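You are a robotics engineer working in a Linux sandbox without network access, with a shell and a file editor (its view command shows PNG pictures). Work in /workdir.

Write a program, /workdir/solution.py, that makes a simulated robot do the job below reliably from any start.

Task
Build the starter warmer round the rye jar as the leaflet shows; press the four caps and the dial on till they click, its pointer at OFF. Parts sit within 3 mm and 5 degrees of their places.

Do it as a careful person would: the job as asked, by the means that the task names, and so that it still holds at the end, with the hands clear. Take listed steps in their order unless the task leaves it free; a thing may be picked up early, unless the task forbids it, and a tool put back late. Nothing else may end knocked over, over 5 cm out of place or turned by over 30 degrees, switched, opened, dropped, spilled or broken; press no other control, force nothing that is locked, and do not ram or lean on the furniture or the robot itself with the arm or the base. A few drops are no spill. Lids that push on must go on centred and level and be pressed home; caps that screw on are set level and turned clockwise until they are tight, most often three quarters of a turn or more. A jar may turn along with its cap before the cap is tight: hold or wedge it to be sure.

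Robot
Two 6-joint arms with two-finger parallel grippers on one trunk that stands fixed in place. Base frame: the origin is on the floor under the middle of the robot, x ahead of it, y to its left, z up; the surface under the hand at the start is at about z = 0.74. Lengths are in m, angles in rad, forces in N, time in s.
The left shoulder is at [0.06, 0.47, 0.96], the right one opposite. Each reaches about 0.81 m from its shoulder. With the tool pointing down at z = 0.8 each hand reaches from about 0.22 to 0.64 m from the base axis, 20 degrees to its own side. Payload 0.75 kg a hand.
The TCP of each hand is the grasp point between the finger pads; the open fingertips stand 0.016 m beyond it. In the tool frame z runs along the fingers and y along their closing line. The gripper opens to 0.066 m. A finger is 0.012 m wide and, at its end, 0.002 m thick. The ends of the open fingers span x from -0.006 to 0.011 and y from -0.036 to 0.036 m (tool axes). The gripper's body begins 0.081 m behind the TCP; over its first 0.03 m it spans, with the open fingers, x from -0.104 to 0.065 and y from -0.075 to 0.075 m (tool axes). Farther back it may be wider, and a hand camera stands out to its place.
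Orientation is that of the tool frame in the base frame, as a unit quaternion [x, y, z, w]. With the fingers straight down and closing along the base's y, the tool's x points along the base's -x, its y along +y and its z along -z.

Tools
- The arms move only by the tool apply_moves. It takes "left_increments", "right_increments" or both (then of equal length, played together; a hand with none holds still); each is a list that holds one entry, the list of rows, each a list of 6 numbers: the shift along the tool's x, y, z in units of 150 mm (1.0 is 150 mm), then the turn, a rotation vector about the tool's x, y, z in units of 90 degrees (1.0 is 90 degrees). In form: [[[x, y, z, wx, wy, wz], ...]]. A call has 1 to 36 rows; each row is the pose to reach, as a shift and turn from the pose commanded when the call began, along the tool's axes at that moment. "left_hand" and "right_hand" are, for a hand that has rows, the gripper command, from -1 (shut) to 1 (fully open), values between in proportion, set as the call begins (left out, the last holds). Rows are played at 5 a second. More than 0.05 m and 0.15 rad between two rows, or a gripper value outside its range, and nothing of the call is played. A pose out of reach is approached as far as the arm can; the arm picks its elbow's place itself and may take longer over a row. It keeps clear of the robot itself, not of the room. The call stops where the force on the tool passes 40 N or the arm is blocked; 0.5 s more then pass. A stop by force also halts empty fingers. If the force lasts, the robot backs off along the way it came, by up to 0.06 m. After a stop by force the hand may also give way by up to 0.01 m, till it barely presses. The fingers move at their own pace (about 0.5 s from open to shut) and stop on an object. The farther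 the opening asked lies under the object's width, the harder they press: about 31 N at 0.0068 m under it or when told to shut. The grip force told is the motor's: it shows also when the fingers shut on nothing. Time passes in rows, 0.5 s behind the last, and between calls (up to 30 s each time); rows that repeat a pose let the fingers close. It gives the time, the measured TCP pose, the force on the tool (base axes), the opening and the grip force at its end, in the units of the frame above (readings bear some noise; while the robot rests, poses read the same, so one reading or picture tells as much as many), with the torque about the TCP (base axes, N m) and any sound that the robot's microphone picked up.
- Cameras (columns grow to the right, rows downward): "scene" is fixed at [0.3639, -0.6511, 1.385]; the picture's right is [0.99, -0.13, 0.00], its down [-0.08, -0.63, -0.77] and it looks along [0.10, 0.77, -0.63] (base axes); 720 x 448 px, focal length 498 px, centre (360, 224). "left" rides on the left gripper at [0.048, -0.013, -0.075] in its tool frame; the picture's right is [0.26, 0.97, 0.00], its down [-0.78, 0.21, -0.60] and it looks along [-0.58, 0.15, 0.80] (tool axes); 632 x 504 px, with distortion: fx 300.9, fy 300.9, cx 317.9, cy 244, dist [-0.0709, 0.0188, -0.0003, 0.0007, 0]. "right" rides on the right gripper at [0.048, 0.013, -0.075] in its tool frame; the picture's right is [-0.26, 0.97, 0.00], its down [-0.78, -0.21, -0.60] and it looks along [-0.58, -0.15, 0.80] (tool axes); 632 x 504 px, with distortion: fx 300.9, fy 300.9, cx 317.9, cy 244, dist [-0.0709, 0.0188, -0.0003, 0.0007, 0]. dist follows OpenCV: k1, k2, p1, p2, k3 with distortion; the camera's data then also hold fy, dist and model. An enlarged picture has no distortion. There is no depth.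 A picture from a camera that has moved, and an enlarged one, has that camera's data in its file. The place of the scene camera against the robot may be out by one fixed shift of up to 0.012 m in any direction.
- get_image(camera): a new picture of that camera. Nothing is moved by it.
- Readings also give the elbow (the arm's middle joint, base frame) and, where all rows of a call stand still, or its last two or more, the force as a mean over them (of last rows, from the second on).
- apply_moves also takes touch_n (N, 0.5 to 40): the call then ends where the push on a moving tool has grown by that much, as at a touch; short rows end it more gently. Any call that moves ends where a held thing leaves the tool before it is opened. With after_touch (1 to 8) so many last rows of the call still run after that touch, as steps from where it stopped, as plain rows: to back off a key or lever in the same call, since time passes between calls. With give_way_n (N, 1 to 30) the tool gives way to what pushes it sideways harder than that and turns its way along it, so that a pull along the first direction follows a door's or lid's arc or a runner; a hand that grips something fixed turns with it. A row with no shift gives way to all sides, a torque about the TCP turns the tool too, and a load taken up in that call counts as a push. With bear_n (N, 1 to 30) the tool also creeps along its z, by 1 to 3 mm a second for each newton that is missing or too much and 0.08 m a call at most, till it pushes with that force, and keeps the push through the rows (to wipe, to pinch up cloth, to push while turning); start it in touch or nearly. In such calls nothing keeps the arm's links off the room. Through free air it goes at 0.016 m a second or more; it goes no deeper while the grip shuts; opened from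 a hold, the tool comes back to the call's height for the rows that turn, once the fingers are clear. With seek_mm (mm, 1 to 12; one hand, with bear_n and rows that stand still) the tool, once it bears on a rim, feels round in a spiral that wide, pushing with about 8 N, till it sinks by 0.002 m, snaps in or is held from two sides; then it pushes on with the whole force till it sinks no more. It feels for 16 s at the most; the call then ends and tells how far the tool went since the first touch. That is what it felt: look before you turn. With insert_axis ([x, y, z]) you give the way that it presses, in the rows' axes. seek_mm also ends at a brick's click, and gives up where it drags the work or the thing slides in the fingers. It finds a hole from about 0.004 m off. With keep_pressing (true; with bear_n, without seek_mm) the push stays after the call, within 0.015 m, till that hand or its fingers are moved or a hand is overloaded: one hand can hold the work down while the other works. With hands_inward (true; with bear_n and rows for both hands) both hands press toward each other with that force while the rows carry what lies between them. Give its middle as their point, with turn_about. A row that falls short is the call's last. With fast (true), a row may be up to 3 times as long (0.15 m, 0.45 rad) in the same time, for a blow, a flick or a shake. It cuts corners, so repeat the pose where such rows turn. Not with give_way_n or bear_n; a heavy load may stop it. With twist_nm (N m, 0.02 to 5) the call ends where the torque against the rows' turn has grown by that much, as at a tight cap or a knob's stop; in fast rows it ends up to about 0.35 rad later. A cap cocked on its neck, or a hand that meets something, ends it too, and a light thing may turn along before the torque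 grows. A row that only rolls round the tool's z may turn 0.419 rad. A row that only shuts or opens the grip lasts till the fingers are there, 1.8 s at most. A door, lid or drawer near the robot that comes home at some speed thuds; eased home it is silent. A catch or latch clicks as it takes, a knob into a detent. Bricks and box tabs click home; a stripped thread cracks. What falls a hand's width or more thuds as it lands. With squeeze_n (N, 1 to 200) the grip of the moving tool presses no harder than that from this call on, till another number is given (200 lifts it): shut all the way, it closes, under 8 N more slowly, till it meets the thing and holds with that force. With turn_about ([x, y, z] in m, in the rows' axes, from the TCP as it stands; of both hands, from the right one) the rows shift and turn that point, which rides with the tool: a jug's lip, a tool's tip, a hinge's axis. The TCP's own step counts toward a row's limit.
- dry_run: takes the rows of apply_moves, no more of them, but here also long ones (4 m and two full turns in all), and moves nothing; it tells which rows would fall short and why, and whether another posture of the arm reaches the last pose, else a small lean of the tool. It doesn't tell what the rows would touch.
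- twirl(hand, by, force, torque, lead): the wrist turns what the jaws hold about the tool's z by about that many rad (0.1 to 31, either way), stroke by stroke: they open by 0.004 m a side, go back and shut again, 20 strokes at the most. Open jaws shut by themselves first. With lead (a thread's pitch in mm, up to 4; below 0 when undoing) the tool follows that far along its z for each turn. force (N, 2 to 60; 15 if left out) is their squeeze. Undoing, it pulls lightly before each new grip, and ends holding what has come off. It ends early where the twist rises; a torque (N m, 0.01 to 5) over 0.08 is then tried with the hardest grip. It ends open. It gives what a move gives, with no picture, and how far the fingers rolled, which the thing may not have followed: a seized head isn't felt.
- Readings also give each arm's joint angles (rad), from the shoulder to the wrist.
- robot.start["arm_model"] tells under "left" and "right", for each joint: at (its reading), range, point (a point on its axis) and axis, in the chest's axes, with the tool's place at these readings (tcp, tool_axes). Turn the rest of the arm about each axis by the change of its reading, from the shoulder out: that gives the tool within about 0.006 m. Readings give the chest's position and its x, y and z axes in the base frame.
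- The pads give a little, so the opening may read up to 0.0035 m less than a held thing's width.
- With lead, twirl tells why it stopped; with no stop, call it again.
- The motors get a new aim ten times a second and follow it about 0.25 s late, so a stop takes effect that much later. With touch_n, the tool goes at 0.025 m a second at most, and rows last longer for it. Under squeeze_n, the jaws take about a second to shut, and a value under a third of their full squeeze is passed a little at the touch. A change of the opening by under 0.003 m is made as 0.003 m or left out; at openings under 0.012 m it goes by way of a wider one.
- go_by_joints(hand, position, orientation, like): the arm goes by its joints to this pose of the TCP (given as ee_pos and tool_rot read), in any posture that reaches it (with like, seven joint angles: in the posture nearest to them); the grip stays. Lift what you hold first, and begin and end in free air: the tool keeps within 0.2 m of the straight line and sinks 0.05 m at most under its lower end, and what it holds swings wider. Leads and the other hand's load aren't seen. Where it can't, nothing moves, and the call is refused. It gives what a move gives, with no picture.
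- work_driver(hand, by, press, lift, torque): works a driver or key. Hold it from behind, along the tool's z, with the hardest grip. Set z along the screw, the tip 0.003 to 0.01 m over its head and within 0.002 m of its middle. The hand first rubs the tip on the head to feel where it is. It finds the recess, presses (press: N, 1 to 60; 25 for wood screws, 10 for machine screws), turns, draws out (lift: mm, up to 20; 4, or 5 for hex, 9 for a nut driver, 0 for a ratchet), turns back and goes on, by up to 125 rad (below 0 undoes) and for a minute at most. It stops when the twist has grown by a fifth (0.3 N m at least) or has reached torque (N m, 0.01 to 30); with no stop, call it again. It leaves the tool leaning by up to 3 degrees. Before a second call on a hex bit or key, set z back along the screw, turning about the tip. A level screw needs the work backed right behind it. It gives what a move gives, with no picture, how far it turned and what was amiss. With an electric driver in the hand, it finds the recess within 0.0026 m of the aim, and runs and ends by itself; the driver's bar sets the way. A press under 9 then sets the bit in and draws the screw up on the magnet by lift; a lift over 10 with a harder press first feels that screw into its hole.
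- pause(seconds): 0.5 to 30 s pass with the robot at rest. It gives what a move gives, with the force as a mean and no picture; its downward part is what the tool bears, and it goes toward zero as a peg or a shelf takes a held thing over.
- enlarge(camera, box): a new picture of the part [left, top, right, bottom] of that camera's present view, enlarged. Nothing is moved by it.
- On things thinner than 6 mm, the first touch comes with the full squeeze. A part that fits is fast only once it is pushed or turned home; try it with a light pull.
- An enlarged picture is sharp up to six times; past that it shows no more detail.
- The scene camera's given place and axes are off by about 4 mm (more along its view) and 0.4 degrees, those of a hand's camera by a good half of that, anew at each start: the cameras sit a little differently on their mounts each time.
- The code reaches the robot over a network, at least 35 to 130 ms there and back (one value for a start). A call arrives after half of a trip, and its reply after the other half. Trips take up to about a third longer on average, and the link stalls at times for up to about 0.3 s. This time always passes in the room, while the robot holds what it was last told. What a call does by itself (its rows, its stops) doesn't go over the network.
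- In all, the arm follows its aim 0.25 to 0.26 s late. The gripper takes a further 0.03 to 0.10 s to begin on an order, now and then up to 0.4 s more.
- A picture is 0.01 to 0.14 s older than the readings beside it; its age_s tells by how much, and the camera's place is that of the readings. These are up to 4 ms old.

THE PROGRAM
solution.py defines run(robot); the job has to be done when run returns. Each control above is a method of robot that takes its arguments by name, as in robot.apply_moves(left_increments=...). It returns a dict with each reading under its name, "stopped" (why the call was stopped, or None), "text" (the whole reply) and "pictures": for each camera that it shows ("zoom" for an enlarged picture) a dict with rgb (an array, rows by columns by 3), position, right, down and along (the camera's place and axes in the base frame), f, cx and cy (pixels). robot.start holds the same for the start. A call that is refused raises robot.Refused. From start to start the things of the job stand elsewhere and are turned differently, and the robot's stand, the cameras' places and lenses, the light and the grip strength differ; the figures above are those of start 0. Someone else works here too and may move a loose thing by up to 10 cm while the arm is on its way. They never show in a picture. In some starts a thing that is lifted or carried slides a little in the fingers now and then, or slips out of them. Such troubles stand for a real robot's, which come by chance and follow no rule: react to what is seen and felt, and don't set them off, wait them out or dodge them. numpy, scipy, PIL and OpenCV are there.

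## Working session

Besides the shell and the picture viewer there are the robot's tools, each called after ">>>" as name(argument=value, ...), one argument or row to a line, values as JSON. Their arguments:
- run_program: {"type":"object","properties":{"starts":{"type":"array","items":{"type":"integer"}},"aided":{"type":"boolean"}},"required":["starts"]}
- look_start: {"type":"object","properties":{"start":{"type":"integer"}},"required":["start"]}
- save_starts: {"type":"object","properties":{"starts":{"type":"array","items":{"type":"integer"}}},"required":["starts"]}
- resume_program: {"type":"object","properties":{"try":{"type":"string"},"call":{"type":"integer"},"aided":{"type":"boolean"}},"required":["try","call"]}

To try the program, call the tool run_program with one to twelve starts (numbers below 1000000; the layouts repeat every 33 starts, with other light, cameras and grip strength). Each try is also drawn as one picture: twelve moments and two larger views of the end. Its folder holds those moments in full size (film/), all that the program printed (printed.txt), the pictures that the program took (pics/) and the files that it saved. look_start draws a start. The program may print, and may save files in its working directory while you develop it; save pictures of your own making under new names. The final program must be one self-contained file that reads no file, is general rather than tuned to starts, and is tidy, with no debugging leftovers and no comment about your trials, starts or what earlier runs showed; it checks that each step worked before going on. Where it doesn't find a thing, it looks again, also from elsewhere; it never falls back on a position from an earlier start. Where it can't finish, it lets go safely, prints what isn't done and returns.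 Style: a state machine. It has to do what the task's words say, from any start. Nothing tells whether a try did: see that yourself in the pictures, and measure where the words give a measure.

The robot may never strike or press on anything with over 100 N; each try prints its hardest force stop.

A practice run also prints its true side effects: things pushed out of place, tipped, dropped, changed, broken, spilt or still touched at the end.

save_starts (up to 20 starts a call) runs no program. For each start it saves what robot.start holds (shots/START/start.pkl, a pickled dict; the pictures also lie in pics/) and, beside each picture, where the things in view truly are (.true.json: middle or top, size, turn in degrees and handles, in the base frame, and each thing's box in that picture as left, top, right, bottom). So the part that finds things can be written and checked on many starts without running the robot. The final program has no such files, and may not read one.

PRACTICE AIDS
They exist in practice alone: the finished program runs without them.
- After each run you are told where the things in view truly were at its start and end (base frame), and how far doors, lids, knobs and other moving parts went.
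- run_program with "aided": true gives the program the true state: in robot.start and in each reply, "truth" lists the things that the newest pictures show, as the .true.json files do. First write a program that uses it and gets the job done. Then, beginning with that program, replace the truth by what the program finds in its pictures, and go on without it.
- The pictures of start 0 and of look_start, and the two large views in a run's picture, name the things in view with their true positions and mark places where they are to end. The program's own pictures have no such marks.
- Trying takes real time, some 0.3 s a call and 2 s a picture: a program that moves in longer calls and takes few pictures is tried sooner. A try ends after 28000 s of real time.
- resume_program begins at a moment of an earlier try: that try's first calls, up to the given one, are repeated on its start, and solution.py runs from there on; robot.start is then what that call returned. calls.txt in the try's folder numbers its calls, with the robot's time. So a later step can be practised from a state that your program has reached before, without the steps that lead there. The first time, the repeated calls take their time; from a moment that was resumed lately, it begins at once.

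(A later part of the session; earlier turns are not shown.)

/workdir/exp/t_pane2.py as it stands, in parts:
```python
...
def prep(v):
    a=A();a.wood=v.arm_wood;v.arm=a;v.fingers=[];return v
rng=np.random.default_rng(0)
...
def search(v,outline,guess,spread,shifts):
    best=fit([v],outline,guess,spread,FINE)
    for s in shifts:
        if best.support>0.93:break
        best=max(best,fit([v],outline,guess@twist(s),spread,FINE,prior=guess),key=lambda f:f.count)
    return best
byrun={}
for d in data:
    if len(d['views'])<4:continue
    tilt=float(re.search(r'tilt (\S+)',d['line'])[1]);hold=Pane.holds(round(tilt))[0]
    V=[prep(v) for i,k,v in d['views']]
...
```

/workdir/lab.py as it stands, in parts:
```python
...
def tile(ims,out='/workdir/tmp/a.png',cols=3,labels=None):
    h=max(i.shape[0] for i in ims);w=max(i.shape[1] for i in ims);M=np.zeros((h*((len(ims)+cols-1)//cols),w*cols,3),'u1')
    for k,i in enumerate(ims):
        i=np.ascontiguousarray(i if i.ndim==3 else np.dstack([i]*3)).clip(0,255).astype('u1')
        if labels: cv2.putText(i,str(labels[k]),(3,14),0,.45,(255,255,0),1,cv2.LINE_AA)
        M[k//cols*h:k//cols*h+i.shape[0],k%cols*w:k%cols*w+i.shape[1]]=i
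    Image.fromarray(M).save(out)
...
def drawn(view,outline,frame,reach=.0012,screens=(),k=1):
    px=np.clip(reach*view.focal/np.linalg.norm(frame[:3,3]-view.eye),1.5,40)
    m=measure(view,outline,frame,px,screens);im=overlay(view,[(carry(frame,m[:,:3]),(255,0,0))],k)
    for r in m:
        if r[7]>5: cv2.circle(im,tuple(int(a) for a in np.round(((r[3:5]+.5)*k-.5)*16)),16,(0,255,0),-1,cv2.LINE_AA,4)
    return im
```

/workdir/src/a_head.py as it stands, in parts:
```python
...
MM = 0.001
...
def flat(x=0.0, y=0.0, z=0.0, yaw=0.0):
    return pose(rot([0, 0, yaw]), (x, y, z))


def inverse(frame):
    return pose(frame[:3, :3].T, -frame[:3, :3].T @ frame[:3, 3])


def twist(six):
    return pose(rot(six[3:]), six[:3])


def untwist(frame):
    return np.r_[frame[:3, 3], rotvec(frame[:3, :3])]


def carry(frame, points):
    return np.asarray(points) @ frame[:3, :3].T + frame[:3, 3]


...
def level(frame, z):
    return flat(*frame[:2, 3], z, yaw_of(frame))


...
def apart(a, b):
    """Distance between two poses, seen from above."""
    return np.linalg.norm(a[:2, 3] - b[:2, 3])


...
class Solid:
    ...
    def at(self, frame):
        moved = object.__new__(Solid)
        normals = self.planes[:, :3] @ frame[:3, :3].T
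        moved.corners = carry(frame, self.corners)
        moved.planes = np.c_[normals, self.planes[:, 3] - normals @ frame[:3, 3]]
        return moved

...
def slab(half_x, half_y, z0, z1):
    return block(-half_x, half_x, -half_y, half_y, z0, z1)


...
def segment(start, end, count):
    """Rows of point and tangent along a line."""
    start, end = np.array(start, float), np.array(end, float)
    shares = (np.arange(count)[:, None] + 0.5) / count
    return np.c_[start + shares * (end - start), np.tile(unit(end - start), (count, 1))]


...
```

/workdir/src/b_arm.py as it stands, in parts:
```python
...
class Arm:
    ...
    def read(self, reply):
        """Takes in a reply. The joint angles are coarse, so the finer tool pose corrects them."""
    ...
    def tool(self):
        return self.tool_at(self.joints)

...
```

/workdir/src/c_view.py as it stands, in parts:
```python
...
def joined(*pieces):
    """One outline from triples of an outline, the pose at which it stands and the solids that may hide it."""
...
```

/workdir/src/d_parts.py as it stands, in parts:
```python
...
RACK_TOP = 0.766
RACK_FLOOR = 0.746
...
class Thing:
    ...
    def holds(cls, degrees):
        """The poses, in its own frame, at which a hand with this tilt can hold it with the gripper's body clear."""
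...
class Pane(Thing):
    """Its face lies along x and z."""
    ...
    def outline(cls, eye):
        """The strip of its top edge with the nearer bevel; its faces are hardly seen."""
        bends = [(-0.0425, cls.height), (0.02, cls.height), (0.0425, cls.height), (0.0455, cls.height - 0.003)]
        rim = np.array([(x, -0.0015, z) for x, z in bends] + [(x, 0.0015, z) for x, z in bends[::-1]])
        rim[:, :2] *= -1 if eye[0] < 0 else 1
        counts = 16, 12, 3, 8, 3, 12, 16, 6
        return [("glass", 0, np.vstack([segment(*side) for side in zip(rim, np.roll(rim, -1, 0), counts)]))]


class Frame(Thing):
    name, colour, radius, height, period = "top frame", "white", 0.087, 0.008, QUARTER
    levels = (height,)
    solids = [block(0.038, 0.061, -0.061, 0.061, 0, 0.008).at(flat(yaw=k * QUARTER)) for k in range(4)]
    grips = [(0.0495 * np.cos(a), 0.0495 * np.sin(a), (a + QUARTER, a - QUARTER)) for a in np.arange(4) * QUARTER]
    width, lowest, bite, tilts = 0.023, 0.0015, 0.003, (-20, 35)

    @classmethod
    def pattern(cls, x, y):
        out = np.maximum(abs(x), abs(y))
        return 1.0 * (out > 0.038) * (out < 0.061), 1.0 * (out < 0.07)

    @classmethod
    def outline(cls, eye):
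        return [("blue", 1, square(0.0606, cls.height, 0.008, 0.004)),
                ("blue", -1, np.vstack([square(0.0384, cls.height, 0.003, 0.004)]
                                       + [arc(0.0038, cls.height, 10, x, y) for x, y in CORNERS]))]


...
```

View /workdir/tmp/a.png

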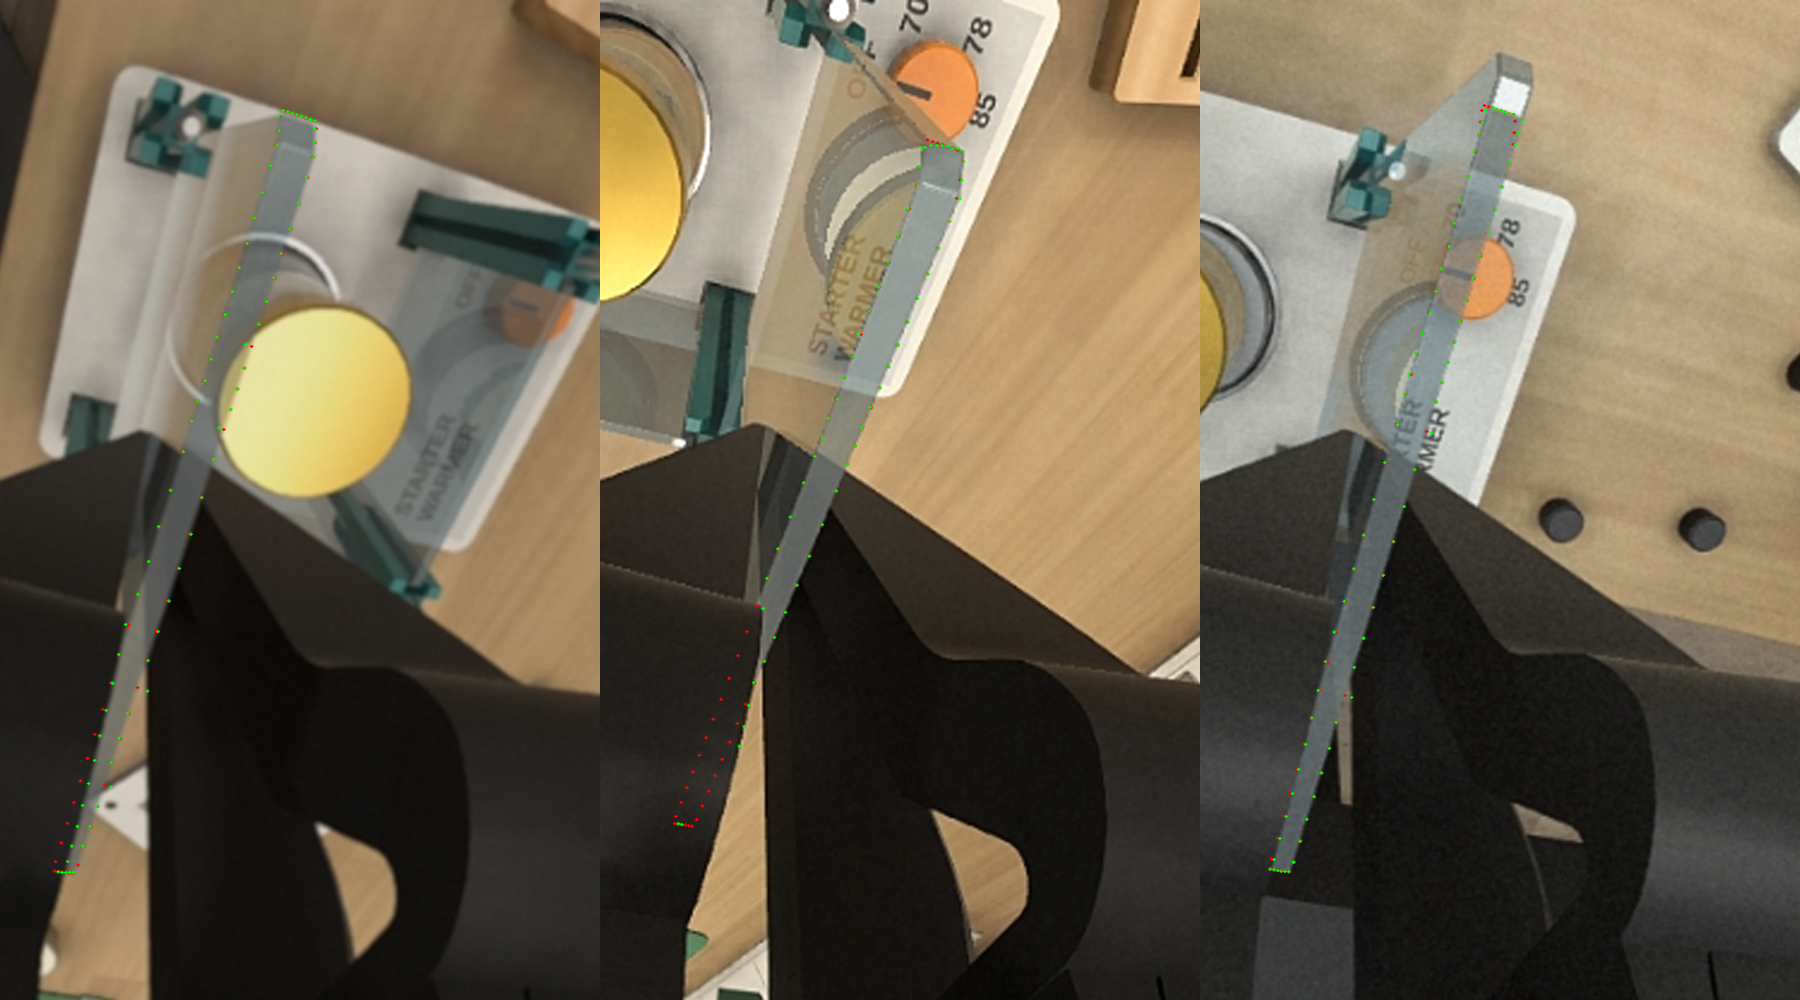

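```bash
cd /workdir && python3 - <<'E'
p='/workdir/src/d_parts.py';s=open(p).read()
a=s.index('        """The strip of its top edge with the nearer bevel');b=s.index('class Frame(Thing)')
s=s[:a]+'''        """The strip of its top edge with the nearer bevel, and the faint rim of its face."""
        end, bend, top, face = cls.radius, cls.radius - 0.003, cls.height, 0.0015
        lines = [((x, -face, z), (x, face, z), 5) for x, z in ((-bend, top), (bend, top), (end, top - 0.003))]
        for y in (-face, face):
            lines += [((-bend, y, top), (0.015, y, top), 12), ((0.015, y, top), (bend, y, top), 12),
                      ((bend, y, top), (end, y, top - 0.003), 3)]
        y = face if abs(eye[0]) < end else -face
        lines += [((end, y, top - 0.005), (end, y, 0.06), 14), ((end, y, 0.06), (end, y, 0.003), 12),
                  ((bend, face, 0), (-bend, face, 0), 14)]
        mirror = np.r_[np.copysign(1, eye[:2]), 1]
        return [("glass", 0, np.vstack([segment(a * mirror, b * mirror, count) for a, b, count in lines]))]


'''+s[b:]
open(p,'w').write(s)
E
cat > exp/t_pane3.py <<'E'
src=open('/workdir/exp/t_pane2.py').read().replace(';v.fingers=[]','');exec(src[:src.index('byrun={}')])
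ims=[]
for d in data:
    tilt=float(re.search(r'tilt (\S+)',d['line'])[1]);hold=Pane.holds(round(tilt))[0]
    V=[prep(v) for i,k,v in d['views']]
    P=min(d['panes'],key=lambda F:apart(F,V[0].tool@flat(z=0.05)))
    msg=''
    for v in V[:2]:
        rack=slab(.055,.09,0,RACK_TOP-RACK_FLOOR).at(P)
        o=joined((Pane.outline,np.eye(4),[slab(.055,.09,-.006,RACK_TOP-RACK_FLOOR)]))
        f=search(v,o,P,[0.005,0.005,0.0015,0.03,0.004,0.08],[np.r_[9*MM*s,0,0,0,0] for s in SP])
        msg+=' %s %.2f %d'%((untwist(inverse(P)@f.frame)*1e3).round(0).astype(int),f.support,f.count)
        P=level(f.frame,P[2,3]);seen=f.frame
    if len(V)>3:
        h=inverse(seen)@V[1].tool
        if h[0,0]*hold[0,0]<0:h=flat(yaw=np.pi)@h
        e=untwist(inverse(hold)@h);hold=hold@twist(e*[1,0,1,0,1,0])
        out=joined((Pane.outline,inverse(hold),()))
        for v in V[2:4]:
            f=search(v,out,v.tool,[0.004,0.0005,0.004,0.01,0.05,0.01],[np.r_[9*MM*s[0],0,9*MM*s[1],0,0,0] for s in SP])
            bottom=carry(f.frame@inverse(hold),[0,0,0]);b0=carry(inverse(v.tool@inverse(hold)),bottom)
            msg+=' | %s bx %.1f %.2f %d'%((untwist(inverse(v.tool)@f.frame)*1e3)[[0,2,4]].round(1),b0[0]*1e3,f.support,f.count)
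        if (d['run'][-1],d['at']) in (('2',497),('5',547),('0',482)):ims.append(drawn(v,out,f.frame,k=2.4)[:700,620:1220])
    print(d['run'][9:],d['at'],msg)
tile(ims)
E
python3 exp/t_pane3.py
```

```text
0 356  [ 0 -1 -1  1  0 -3] 0.87 62 [0 1 0 6 0 2] 0.69 45 | [0.  1.6 1.2] bx -0.4 0.81 60 | [ 0.   1.6 -4.6] bx 0.1 0.80 59
0 419  [ 0  0 -1  2  0  0] 0.89 64 [ 0  0 -1  5  0  2] 0.89 56 | [1.4 0.3 6.8] bx -1.9 0.73 53 | [ 0.7 -0.4  0.9] bx -0.7 0.79 58
0 482  [ 1  2 -1  2  0 -2] 0.90 63 [ 0  2 -1 11  0  0] 0.90 57 | [  0.2   0.1 -15. ] bx 1.0 0.72 54 | [0.  0.7 0.6] bx -0.1 0.75 55
0 544  [ 1  1 -1  0 -1 -3] 0.91 63 [ 0  0 -1  0  0  3] 0.89 56 | [-0.5  0.8 -1.2] bx 0.5 0.75 55 | [-0.5  0.6 -5. ] bx 0.8 0.75 55
1 56  [ 0 -1 -1  0  0  1] 0.88 60 [0 0 0 5 1 1] 0.83 55
2 56  [ 0  0 -1 11  0  1] 0.90 61 [ 0  0 -1  9  0 -2] 0.83 49
2 419  [ -1   0  -1   3   0 -19] 0.75 53 [ 0  0 -1  2  0  5] 0.69 45 | [ 0.   1.  -2.4] bx -0.0 0.91 67 | [ 0.   1.1 -4. ] bx 0.1 0.84 62
2 476  [ -3   0  -1   3   0 -42] 0.86 59 [ 0  0 -1  2  0  1] 0.81 48
2 497  [ 0  0 -1  2  0 28] 0.84 58 [ 0  0 -2  2  0  1] 0.87 53 | [-0.1  0.3  0.7] bx 0.1 0.84 62 | [-0.1 -0.   2.6] bx -0.1 0.84 62
2 553  [-2 -1 -1  2  0 -6] 0.93 64 [ 0  0 -1  2  0 -5] 0.83 48
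2 575  [-3  0 -1  4  0 24] 0.87 59 [ 0  0 -2  4  0 -2] 0.85 52 | [-0.   1.3 -3. ] bx 0.4 0.85 63 | [-0.   1.1 -4.4] bx 0.5 0.88 65
2 629  [-1 -2  0 -1  0 19] 0.71 50
2 637  [ 0 -1  0 -1  0 20] 0.61 43 [ -1   0  -1   0   0 -13] 0.73 47 | [-0.2  1.7 -0.1] bx -0.1 0.93 69 | [-0.2  1.9 -6.9] bx 0.4 0.89 66
4 56  [ 1  0 -1  4  0 -4] 0.88 60 [ 0  0 -1  6  0  2] 0.84 52
4 493  [ -1   0  -1  -2   0 -16] 0.81 59 [0 1 0 2 0 2] 0.75 47 | [-0.1  1.6 -2.2] bx -0.0 0.85 63 | [-0.1  1.1 -8.4] bx 0.6 0.85 63
4 551  [  0   1  -1  -3   0 -32] 0.92 65 [ 0  0 -1 -1  0 -1] 0.81 52 | [-0.   2.  -3.6] bx 0.1 0.88 67 | [-0.   1.6 -2.1] bx 0.1 0.89 68
4 611  [ -1   1  -1  -4   0 -35] 0.93 64 [ 0  0 -1 -1  0  0] 0.90 57 | [-0.1  0.3 -0.7] bx 0.2 0.90 66 | [-0.1  0.9  7.9] bx -0.6 0.90 66
4 672  [ -2   0   0 -12   0 -34] 0.89 63 [-1  1 -1 -3  0 -3] 0.84 53 | [ 0.1  0.9 -3.3] bx -0.0 0.84 62 | [ 0.1  0.5 -0.3] bx -0.2 0.88 65
5 75  [ 0 -1 -1 -1 -1 -2] 0.86 61 [ 0  0 -1  4  0 -2] 0.80 49
5 547  [  6   1  -1  -2   1 -55] 0.89 65 [ 0  0 -1 -2  0 -1] 0.91 60 | [-0.   0.2 -7.8] bx 0.6 0.91 70 | [-0.1 -0.2 -6.7] bx 0.6 0.87 67
9 56  [ 0 -2 -1 -2  0  0] 0.84 56 [ 0  0 -1 -1  0  1] 0.84 53
9 75  [ -2  -2  -1   2   0 -28] 0.93 64 [0 0 0 1 0 2] 0.87 54
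9 550  [  1   0   0 -50   0 -42] 0.93 65
9 558  [  1   2   0 -49   0  -3] 1.00 70
9 566  [ -2   5   0 -29   0  -5] 0.81 55
9 574  [ -2   3   1 -41   0   2] 0.84 57
```

View /workdir/tmp/a.png

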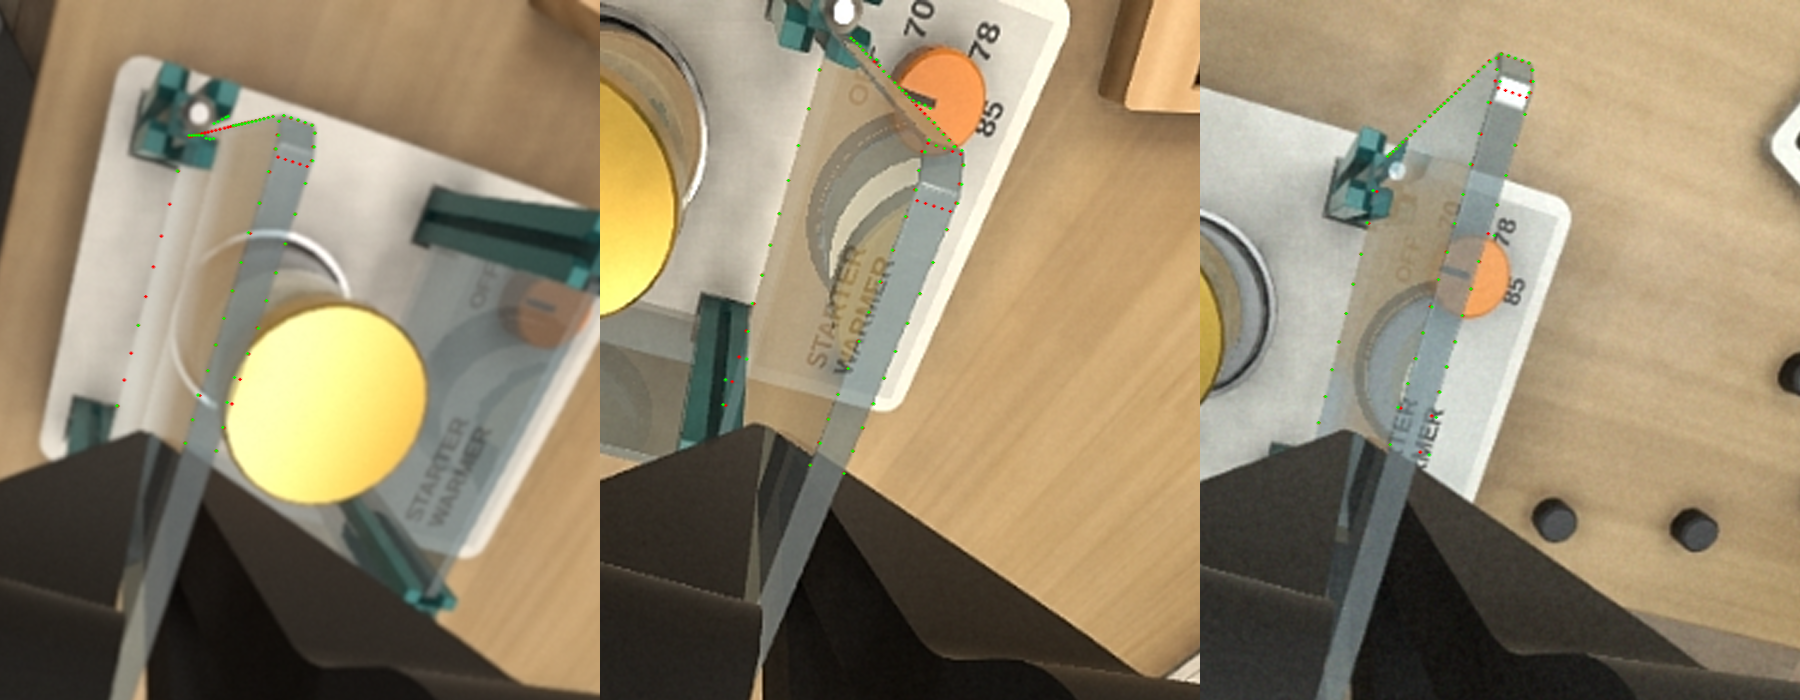

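```bash
cd /workdir && wc -l src/*.py && cat build.py dev.py exp/r_job.py
```

```text
   206 src/a_head.py
   270 src/b_arm.py
   257 src/c_view.py
   335 src/d_parts.py
   293 src/e_bench.py
   289 src/f_plan.py
   189 src/g_hands.py
   210 src/h_job.py
  2049 total
import sys,glob
src=''.join(open(f).read() for f in sorted(glob.glob('/workdir/src/*.py')))
if sys.argv[1]!='final':
    src+=open('/workdir/dev.py').read()+'\n'+open(sys.argv[1]).read()
open('/workdir/solution.py','w').write(src)
compile(src,'solution.py','exec'); print(len(src.split('\n')),'lines')


# ================================================================ development harness
import sys, pickle as _pk, time as _tm, os as _os, traceback as _tb
class _Lost(Lost):
    def __init__(s,*a): Exception.__init__(s,*a)
class Logged:
    def __init__(s, robot):
        s._r = robot; s.start = robot.start; s.Refused = robot.Refused; s.log = []; s.truth = robot.start.get('truth'); s.offset = 0; s.scene = robot.start.get('pictures', {}).get('scene')
        s.log.append(('start', {}, s._slim(robot.start), 0))
    def _slim(s, r):
        d = {a: b for a, b in r.items() if a != 'pictures'}
        d['pictures'] = {c: {a: b for a, b in p.items() if a != 'rgb'} for c, p in r.get('pictures', {}).items()}
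        return d
    def __getattr__(s, name):
        if name.startswith('_'): raise AttributeError(name)
        def call(**k):
            t = _tm.time()
            try: r = getattr(s._r, name)(**k)
            except s.Refused as e:
                s.log.append((name, k, {'refused': str(e)}, 0)); print('REFUSED', e); raise
            s.log.append((name, k, s._slim(r), _tm.time() - t))
            if r.get('truth'): s.truth = r['truth']
            extra = [l for l in r['text'].split('\n') if not l.startswith(('time_s', 'left_', 'right_', 'chest', 'left joints', 'right joints', 'taken')) and 'of its own' not in l]
            if extra: print('   [%d %.1fs]' % (s.offset + len(s.log) - 1, r.get('time_s', 0)), ' | '.join(extra)[:400])
            return r
        return call
    def note(s, *a):
        if a[0] == 'glide':
            s.trail = getattr(s, '_trail', []); s._trail = s.trail + ['%.1f,%.1f,%.0f/%.0f' % (*a[1], a[2][2])]; return
        if getattr(s, '_trail', None): print('   glide', ' '.join(s._trail)); s._trail = []
        print('  ', *[np.round(x, 1) if isinstance(x, (np.ndarray, np.floating)) else x for x in a])
    def spy(s, p, half=0.09):
        c = s.scene
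        v = View(c); u = v.pixels(np.array(p)); h = half * v.focal / np.linalg.norm(np.array(p) - v.eye)
        s.enlarge(camera='scene', box=[int(x) for x in np.clip([u[0] - h * 1.6, u[1] - h, u[0] + h * 1.6, u[1] + h], 0, [720, 448, 720, 448])])
    def mark(s, state, label):
        n = s.offset + len(s.log) - 1
        class P(_pk.Pickler):
            def persistent_id(_, o):
                if o is s: return ('robot',)
                if isinstance(o, type) and globals().get(o.__name__) is o and o.__module__ == __name__: return ('class', o.__name__)
        P(open('ck_%d.pkl' % n, 'wb')).dump((state, n, s.scene))
        print('@%d %.0fs %s' % (n, max(l[2].get('time_s', 0) for l in s.log[-4:]), label))
    def state(s, job, state):
        n = state.__name__
        if n in ('arrange', 'choose', 'recover'): s.mark((job, n), n)
        if n == 'drag':
            p = job.plan; print(n, p.thing.name, p.arm.name, 'tilt %.0f' % (np.arcsin(-p.hold[2, 0]) / DEG), p.thing.frame[:2, 3].round(3), '->', p.path[-1][:2, 3].round(3), '%.0f' % (wrap(yaw_of(p.path[-1]) - yaw_of(p.thing.frame)) / DEG))
        if n in ('pick', 'reseat'):
            p = job.plan; print(n, p.part.name, p.arm.name, 'tilt %.0f cost %.1f' % (np.arcsin(-p.hold[2, 0]) / DEG, p.cost), p.part.frame[:2, 3].round(3), '->', p.target[:2, 3].round(3), '%.0f' % (wrap(yaw_of(p.target) - yaw_of(p.part.frame)) / DEG))
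        if n == 'recover': s.troubles = getattr(s, '_troubles', []); s._troubles = s.troubles + ['@%d %s' % (s.offset + len(s.log) - 1, job.trouble)]
        if n == 'recover' and len(s._troubles) > LIMIT: raise EOFError
    def restore(s):
        if s.start['time_s'] < 1: return None
        class U(_pk.Unpickler):
            def persistent_load(_, p): return s if p[0] == 'robot' else _Lost if p[1]=='Lost' else globals()[p[1]]
        state, s.offset, s.scene = U(open(open('/workdir/resume.txt').read().strip(), 'rb')).load()
        return state
    def save(s):
        _pk.dump(s.log, open('log.pkl', 'wb'))
def run(robot):
    robot = Logged(robot)
    np.set_printoptions(precision=4, suppress=True, linewidth=200)
    try: dev_run(robot)
    except Exception: print('\n'.join(l for l in _tb.format_exc().split('\n') if '~~' not in l and '^^' not in l)[-900:])
    finally:
        robot.save(); sys.stdout.write('#' * 0)

LIMIT=4
def dev_run(robot):
    # the long log goes to a file; only setbacks and the end are printed
    import builtins
    out=open('trace.txt','w');real=builtins.print
    def both(*a,**k):
        real(*a,**k,file=out,flush=True)
        t=' '.join(map(str,a))
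        if t.startswith(('Setback','Not done','The warmer','While','Traceback','REFUSED')) or 'Error' in t or 'thud' in t: real('@%d'%(robot.offset+len(robot.log)-1),t[-500:] if 'Error' in t else t[:130])
    globals()['print']=both
    job,name=robot.restore() or (Job(robot),'calibrate')
    try: job.run(getattr(job,name))
    except EOFError: pass
```

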